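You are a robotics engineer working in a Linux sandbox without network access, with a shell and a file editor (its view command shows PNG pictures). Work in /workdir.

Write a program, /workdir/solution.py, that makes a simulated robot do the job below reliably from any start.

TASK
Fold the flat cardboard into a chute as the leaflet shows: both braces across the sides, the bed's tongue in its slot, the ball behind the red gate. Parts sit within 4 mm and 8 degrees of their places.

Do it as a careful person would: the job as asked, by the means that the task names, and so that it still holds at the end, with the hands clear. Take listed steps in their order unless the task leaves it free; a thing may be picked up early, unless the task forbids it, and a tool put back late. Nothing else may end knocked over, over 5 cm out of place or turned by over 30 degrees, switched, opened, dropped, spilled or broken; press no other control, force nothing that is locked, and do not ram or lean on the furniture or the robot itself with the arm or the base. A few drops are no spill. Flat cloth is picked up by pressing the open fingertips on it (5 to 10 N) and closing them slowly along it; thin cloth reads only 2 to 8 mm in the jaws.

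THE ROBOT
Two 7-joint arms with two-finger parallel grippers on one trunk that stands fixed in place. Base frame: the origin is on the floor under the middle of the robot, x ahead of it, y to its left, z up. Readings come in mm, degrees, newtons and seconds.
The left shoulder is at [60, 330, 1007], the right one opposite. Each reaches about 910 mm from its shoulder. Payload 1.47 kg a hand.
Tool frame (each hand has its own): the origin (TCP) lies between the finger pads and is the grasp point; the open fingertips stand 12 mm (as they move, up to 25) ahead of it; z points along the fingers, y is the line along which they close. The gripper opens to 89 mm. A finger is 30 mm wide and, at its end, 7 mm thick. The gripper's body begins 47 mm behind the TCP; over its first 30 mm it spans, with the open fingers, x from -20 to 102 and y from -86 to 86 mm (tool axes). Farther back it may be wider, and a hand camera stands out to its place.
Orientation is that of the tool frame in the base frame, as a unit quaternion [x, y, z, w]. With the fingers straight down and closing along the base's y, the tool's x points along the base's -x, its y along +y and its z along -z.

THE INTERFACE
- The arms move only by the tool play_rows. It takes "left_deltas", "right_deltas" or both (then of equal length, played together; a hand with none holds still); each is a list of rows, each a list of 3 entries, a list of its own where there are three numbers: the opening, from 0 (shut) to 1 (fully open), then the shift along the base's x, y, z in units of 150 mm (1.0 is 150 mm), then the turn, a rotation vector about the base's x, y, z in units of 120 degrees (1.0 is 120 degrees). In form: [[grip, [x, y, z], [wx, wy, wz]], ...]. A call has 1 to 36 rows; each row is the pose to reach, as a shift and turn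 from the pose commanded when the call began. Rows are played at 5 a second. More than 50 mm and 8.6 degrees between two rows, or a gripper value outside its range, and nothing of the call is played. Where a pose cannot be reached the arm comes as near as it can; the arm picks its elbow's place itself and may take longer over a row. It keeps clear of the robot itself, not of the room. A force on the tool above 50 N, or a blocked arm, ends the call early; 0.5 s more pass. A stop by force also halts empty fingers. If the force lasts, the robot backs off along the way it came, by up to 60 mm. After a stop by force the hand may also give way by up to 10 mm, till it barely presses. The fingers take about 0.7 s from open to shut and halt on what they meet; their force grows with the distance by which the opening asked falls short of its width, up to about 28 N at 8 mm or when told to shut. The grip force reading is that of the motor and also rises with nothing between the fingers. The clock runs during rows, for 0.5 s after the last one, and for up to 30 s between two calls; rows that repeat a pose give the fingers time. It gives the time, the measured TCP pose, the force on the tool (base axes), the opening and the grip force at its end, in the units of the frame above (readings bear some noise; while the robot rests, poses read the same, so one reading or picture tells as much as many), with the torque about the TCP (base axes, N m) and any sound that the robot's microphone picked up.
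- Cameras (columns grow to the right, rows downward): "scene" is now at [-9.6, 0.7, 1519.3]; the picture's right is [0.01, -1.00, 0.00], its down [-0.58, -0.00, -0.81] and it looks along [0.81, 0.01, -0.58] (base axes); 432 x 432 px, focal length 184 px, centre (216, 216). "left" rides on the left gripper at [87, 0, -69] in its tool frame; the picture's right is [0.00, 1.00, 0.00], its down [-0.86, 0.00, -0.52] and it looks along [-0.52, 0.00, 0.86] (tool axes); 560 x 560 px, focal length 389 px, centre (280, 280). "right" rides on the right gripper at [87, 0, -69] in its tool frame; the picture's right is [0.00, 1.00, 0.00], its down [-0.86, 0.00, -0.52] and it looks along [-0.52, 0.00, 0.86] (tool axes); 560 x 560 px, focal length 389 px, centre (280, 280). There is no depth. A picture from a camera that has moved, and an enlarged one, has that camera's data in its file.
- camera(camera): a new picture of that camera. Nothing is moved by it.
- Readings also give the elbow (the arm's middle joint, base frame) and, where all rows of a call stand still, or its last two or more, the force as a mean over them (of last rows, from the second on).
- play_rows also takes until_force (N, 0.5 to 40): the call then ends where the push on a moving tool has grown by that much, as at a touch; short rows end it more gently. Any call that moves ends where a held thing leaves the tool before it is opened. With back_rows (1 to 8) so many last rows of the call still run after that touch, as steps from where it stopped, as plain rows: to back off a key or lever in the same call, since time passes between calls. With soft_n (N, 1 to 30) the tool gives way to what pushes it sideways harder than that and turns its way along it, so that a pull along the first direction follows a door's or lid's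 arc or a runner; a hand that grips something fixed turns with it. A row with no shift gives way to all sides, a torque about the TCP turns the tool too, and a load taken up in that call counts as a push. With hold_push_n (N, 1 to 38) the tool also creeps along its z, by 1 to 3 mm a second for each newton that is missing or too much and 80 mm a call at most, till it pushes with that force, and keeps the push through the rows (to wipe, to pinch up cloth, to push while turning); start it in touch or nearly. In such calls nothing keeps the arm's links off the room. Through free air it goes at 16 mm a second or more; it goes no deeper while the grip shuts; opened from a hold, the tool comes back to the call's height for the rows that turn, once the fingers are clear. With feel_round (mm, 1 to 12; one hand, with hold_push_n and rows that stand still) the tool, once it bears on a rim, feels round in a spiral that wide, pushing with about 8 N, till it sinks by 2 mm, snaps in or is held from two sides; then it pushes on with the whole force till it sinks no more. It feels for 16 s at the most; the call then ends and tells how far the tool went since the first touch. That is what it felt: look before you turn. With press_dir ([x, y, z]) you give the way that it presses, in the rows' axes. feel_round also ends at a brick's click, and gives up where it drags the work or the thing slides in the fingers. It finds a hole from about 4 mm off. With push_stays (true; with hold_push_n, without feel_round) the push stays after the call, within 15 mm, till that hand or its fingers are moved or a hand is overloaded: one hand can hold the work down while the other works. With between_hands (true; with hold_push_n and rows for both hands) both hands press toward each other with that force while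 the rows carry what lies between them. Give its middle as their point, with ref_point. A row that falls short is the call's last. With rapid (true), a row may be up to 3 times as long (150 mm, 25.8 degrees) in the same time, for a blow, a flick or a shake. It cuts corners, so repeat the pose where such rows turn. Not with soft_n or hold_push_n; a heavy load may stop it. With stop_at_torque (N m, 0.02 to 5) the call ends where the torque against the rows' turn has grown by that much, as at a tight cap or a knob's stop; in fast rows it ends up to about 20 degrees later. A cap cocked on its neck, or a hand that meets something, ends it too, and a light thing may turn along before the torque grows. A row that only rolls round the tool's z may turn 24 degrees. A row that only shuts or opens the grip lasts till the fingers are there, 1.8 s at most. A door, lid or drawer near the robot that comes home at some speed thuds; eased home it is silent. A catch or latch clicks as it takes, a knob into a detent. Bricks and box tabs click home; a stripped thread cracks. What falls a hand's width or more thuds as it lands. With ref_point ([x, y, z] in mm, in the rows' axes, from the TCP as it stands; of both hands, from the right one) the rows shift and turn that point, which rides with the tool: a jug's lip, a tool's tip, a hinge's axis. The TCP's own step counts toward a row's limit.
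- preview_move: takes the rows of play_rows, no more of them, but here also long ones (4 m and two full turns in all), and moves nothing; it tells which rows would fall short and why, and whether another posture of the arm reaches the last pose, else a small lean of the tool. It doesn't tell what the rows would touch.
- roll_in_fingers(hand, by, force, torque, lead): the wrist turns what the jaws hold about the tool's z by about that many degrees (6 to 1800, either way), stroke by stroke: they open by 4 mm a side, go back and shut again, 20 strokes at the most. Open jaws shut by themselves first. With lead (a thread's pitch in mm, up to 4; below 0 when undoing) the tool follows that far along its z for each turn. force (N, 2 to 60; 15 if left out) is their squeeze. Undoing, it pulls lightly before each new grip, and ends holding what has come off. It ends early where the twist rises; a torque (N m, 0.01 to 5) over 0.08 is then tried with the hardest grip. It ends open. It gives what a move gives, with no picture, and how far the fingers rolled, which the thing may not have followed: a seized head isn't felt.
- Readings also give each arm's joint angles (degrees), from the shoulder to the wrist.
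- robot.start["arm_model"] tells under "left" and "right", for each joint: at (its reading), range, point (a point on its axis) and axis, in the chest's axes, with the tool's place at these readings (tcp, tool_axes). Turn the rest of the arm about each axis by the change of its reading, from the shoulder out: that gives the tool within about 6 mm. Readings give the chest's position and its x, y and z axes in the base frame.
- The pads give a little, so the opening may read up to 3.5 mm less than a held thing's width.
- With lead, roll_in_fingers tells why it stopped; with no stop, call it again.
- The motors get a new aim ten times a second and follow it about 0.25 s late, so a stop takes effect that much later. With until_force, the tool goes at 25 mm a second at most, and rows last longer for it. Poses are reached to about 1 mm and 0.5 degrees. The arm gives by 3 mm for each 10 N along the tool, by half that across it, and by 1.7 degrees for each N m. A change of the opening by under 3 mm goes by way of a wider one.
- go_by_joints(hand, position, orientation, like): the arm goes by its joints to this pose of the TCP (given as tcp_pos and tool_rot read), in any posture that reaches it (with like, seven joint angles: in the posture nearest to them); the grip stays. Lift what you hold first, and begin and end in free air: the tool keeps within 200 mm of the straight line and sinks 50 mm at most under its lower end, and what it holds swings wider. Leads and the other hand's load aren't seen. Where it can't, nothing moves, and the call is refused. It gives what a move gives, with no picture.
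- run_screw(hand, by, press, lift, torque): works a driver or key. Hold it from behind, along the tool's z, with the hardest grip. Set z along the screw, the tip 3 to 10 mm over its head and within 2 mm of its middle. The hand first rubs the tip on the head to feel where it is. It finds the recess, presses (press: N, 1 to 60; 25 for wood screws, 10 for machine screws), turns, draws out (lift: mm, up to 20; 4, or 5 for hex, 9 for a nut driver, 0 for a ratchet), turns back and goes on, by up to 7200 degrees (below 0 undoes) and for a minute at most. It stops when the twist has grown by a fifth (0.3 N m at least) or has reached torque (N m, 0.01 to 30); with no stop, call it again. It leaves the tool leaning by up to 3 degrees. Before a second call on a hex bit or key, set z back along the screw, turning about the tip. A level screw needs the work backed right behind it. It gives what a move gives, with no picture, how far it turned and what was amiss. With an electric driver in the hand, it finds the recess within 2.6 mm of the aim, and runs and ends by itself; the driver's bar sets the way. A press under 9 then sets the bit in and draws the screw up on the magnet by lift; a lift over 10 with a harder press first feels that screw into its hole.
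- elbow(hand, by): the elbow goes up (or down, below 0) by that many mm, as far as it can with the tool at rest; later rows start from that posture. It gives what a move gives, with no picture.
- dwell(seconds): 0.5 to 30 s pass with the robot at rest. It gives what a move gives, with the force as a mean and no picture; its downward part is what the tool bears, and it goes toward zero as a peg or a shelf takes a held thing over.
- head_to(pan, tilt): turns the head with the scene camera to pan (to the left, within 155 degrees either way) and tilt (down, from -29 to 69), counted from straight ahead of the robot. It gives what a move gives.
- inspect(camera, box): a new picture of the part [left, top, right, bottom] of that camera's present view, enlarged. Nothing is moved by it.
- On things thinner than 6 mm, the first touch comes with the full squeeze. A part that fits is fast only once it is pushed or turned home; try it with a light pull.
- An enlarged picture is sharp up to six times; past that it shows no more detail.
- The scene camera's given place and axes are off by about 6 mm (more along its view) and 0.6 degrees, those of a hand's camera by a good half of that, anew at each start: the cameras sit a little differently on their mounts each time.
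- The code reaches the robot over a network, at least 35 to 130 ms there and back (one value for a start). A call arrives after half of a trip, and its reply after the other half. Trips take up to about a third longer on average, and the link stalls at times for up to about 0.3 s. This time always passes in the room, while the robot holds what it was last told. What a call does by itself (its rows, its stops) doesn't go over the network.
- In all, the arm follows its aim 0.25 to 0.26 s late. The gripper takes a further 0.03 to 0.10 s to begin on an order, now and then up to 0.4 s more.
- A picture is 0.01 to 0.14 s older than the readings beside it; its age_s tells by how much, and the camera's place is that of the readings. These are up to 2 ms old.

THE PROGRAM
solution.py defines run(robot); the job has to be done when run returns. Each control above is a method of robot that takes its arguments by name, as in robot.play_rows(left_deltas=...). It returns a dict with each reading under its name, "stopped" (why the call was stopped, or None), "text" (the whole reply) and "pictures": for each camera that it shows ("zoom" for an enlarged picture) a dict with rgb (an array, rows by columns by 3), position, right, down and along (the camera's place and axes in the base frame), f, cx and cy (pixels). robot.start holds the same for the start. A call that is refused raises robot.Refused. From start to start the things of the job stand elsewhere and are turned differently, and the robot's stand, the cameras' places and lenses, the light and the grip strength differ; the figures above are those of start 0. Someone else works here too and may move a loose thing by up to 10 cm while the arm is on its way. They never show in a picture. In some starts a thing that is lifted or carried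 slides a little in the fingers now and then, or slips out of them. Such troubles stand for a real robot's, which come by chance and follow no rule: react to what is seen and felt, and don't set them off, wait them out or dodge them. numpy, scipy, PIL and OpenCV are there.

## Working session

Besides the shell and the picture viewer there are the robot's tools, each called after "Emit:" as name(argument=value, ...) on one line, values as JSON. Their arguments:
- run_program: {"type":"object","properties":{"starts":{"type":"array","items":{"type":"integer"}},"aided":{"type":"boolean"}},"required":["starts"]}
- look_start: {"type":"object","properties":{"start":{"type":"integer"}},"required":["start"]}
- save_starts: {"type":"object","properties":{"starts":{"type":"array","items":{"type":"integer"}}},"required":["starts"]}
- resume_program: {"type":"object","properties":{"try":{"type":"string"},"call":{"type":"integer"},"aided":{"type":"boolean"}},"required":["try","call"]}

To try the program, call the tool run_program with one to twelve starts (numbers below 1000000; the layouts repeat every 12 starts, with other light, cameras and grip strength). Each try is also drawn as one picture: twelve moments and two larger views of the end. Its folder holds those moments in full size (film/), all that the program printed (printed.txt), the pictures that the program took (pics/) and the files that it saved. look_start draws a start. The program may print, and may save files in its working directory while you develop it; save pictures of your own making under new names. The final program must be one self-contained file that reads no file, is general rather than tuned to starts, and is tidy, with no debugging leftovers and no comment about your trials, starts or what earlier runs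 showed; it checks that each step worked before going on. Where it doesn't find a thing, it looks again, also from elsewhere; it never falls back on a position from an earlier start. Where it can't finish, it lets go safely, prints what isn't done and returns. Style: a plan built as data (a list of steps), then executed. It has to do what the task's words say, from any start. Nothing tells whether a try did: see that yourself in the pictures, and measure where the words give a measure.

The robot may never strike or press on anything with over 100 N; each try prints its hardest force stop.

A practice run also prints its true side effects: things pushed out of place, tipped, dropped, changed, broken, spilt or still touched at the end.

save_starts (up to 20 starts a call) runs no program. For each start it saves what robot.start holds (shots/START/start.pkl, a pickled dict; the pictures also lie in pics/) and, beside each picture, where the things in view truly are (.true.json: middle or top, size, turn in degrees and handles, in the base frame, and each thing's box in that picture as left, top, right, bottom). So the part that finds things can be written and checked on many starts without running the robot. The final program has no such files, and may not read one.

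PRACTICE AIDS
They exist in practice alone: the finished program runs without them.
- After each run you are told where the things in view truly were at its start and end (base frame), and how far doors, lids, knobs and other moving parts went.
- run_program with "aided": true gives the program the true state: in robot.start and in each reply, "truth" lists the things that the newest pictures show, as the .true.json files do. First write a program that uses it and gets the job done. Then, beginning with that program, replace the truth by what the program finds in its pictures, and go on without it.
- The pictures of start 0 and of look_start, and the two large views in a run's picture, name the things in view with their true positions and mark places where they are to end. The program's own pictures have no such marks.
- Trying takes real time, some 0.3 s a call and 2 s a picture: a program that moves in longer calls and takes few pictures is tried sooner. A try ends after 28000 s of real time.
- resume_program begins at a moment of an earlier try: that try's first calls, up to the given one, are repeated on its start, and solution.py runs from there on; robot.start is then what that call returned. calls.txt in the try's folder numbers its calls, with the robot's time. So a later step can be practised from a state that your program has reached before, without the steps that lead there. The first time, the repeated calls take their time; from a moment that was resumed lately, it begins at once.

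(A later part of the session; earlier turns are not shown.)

View /workdir/end_081_a.png

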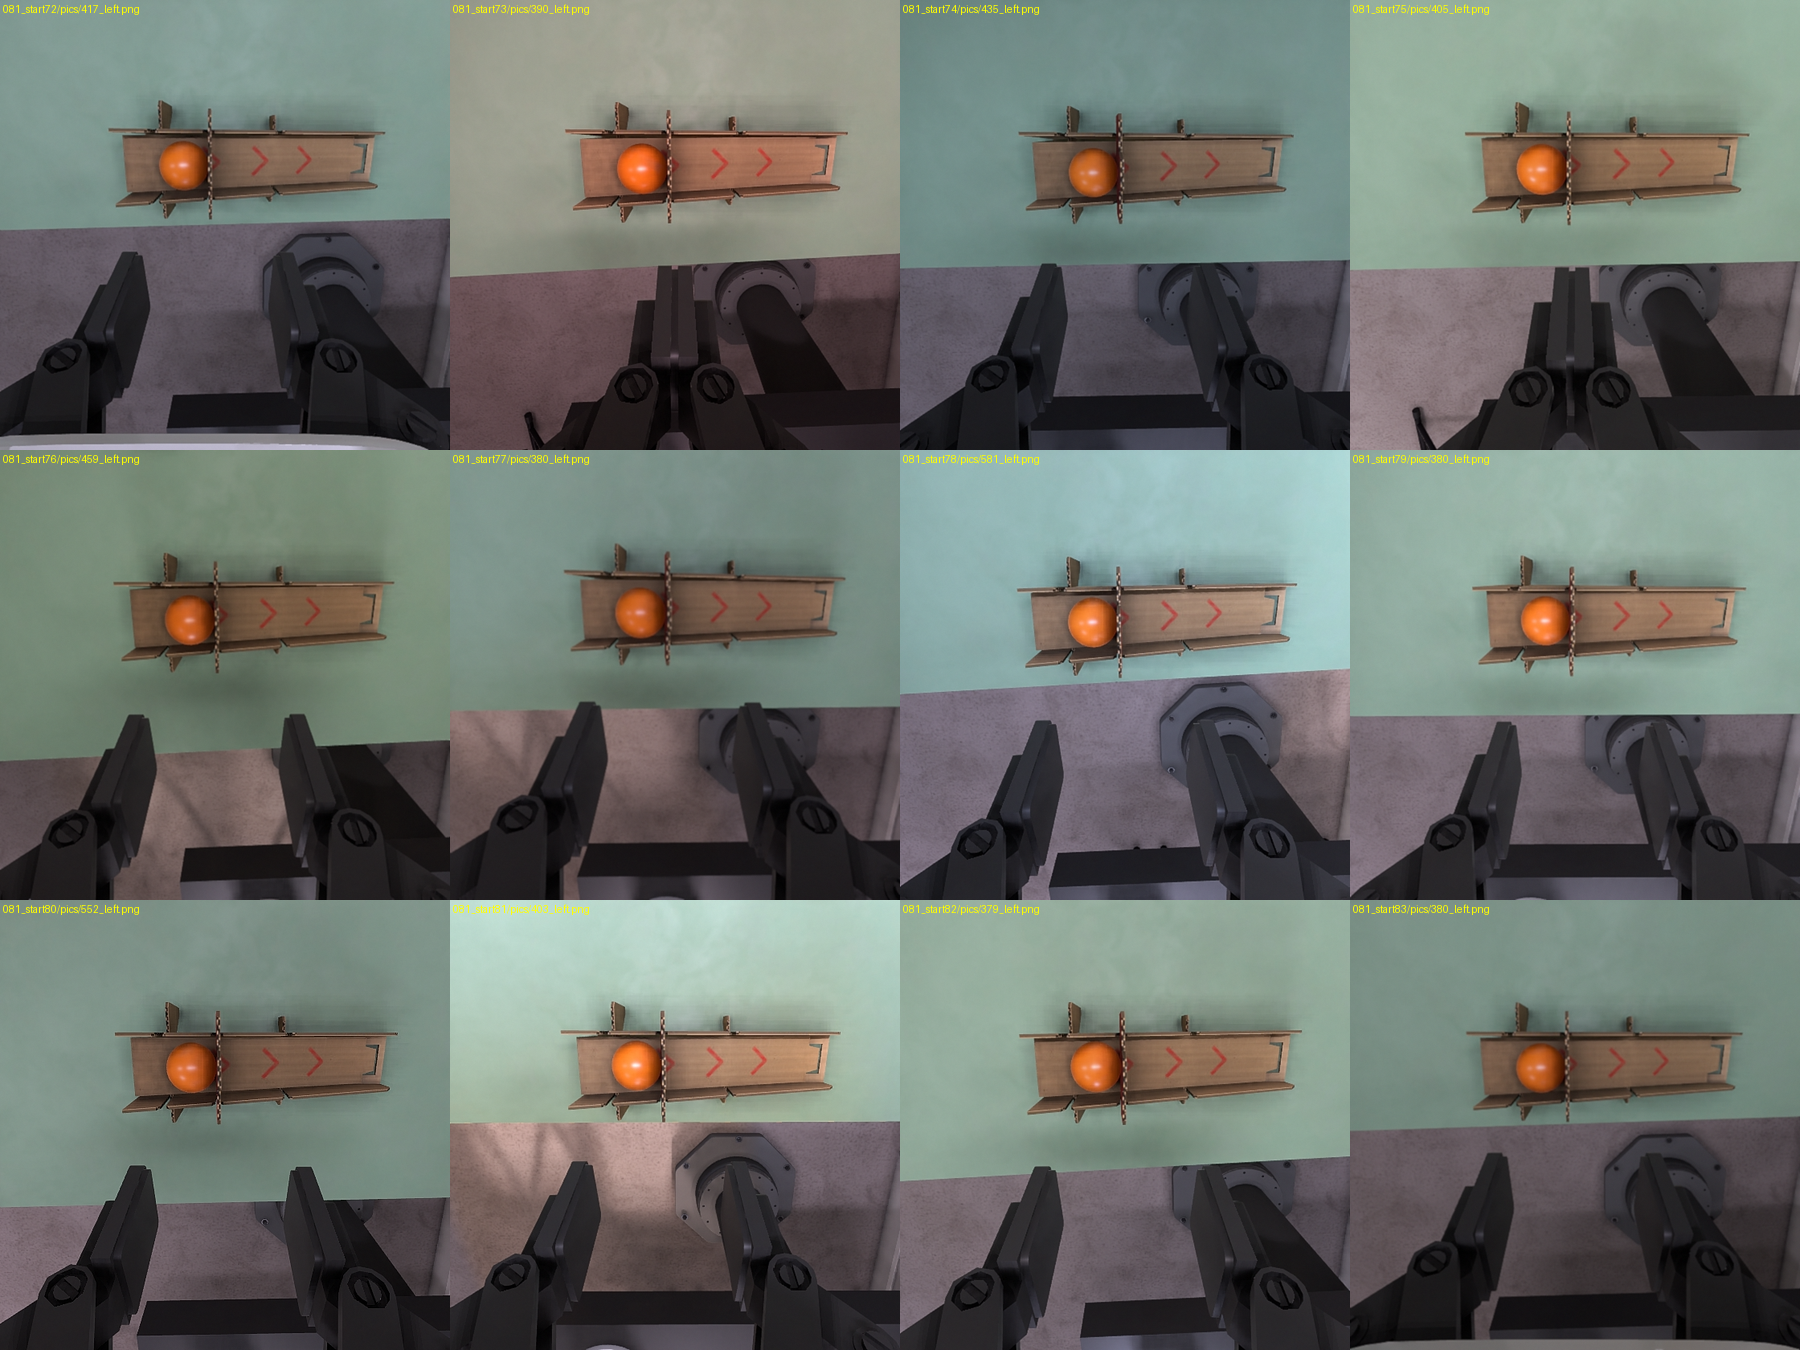

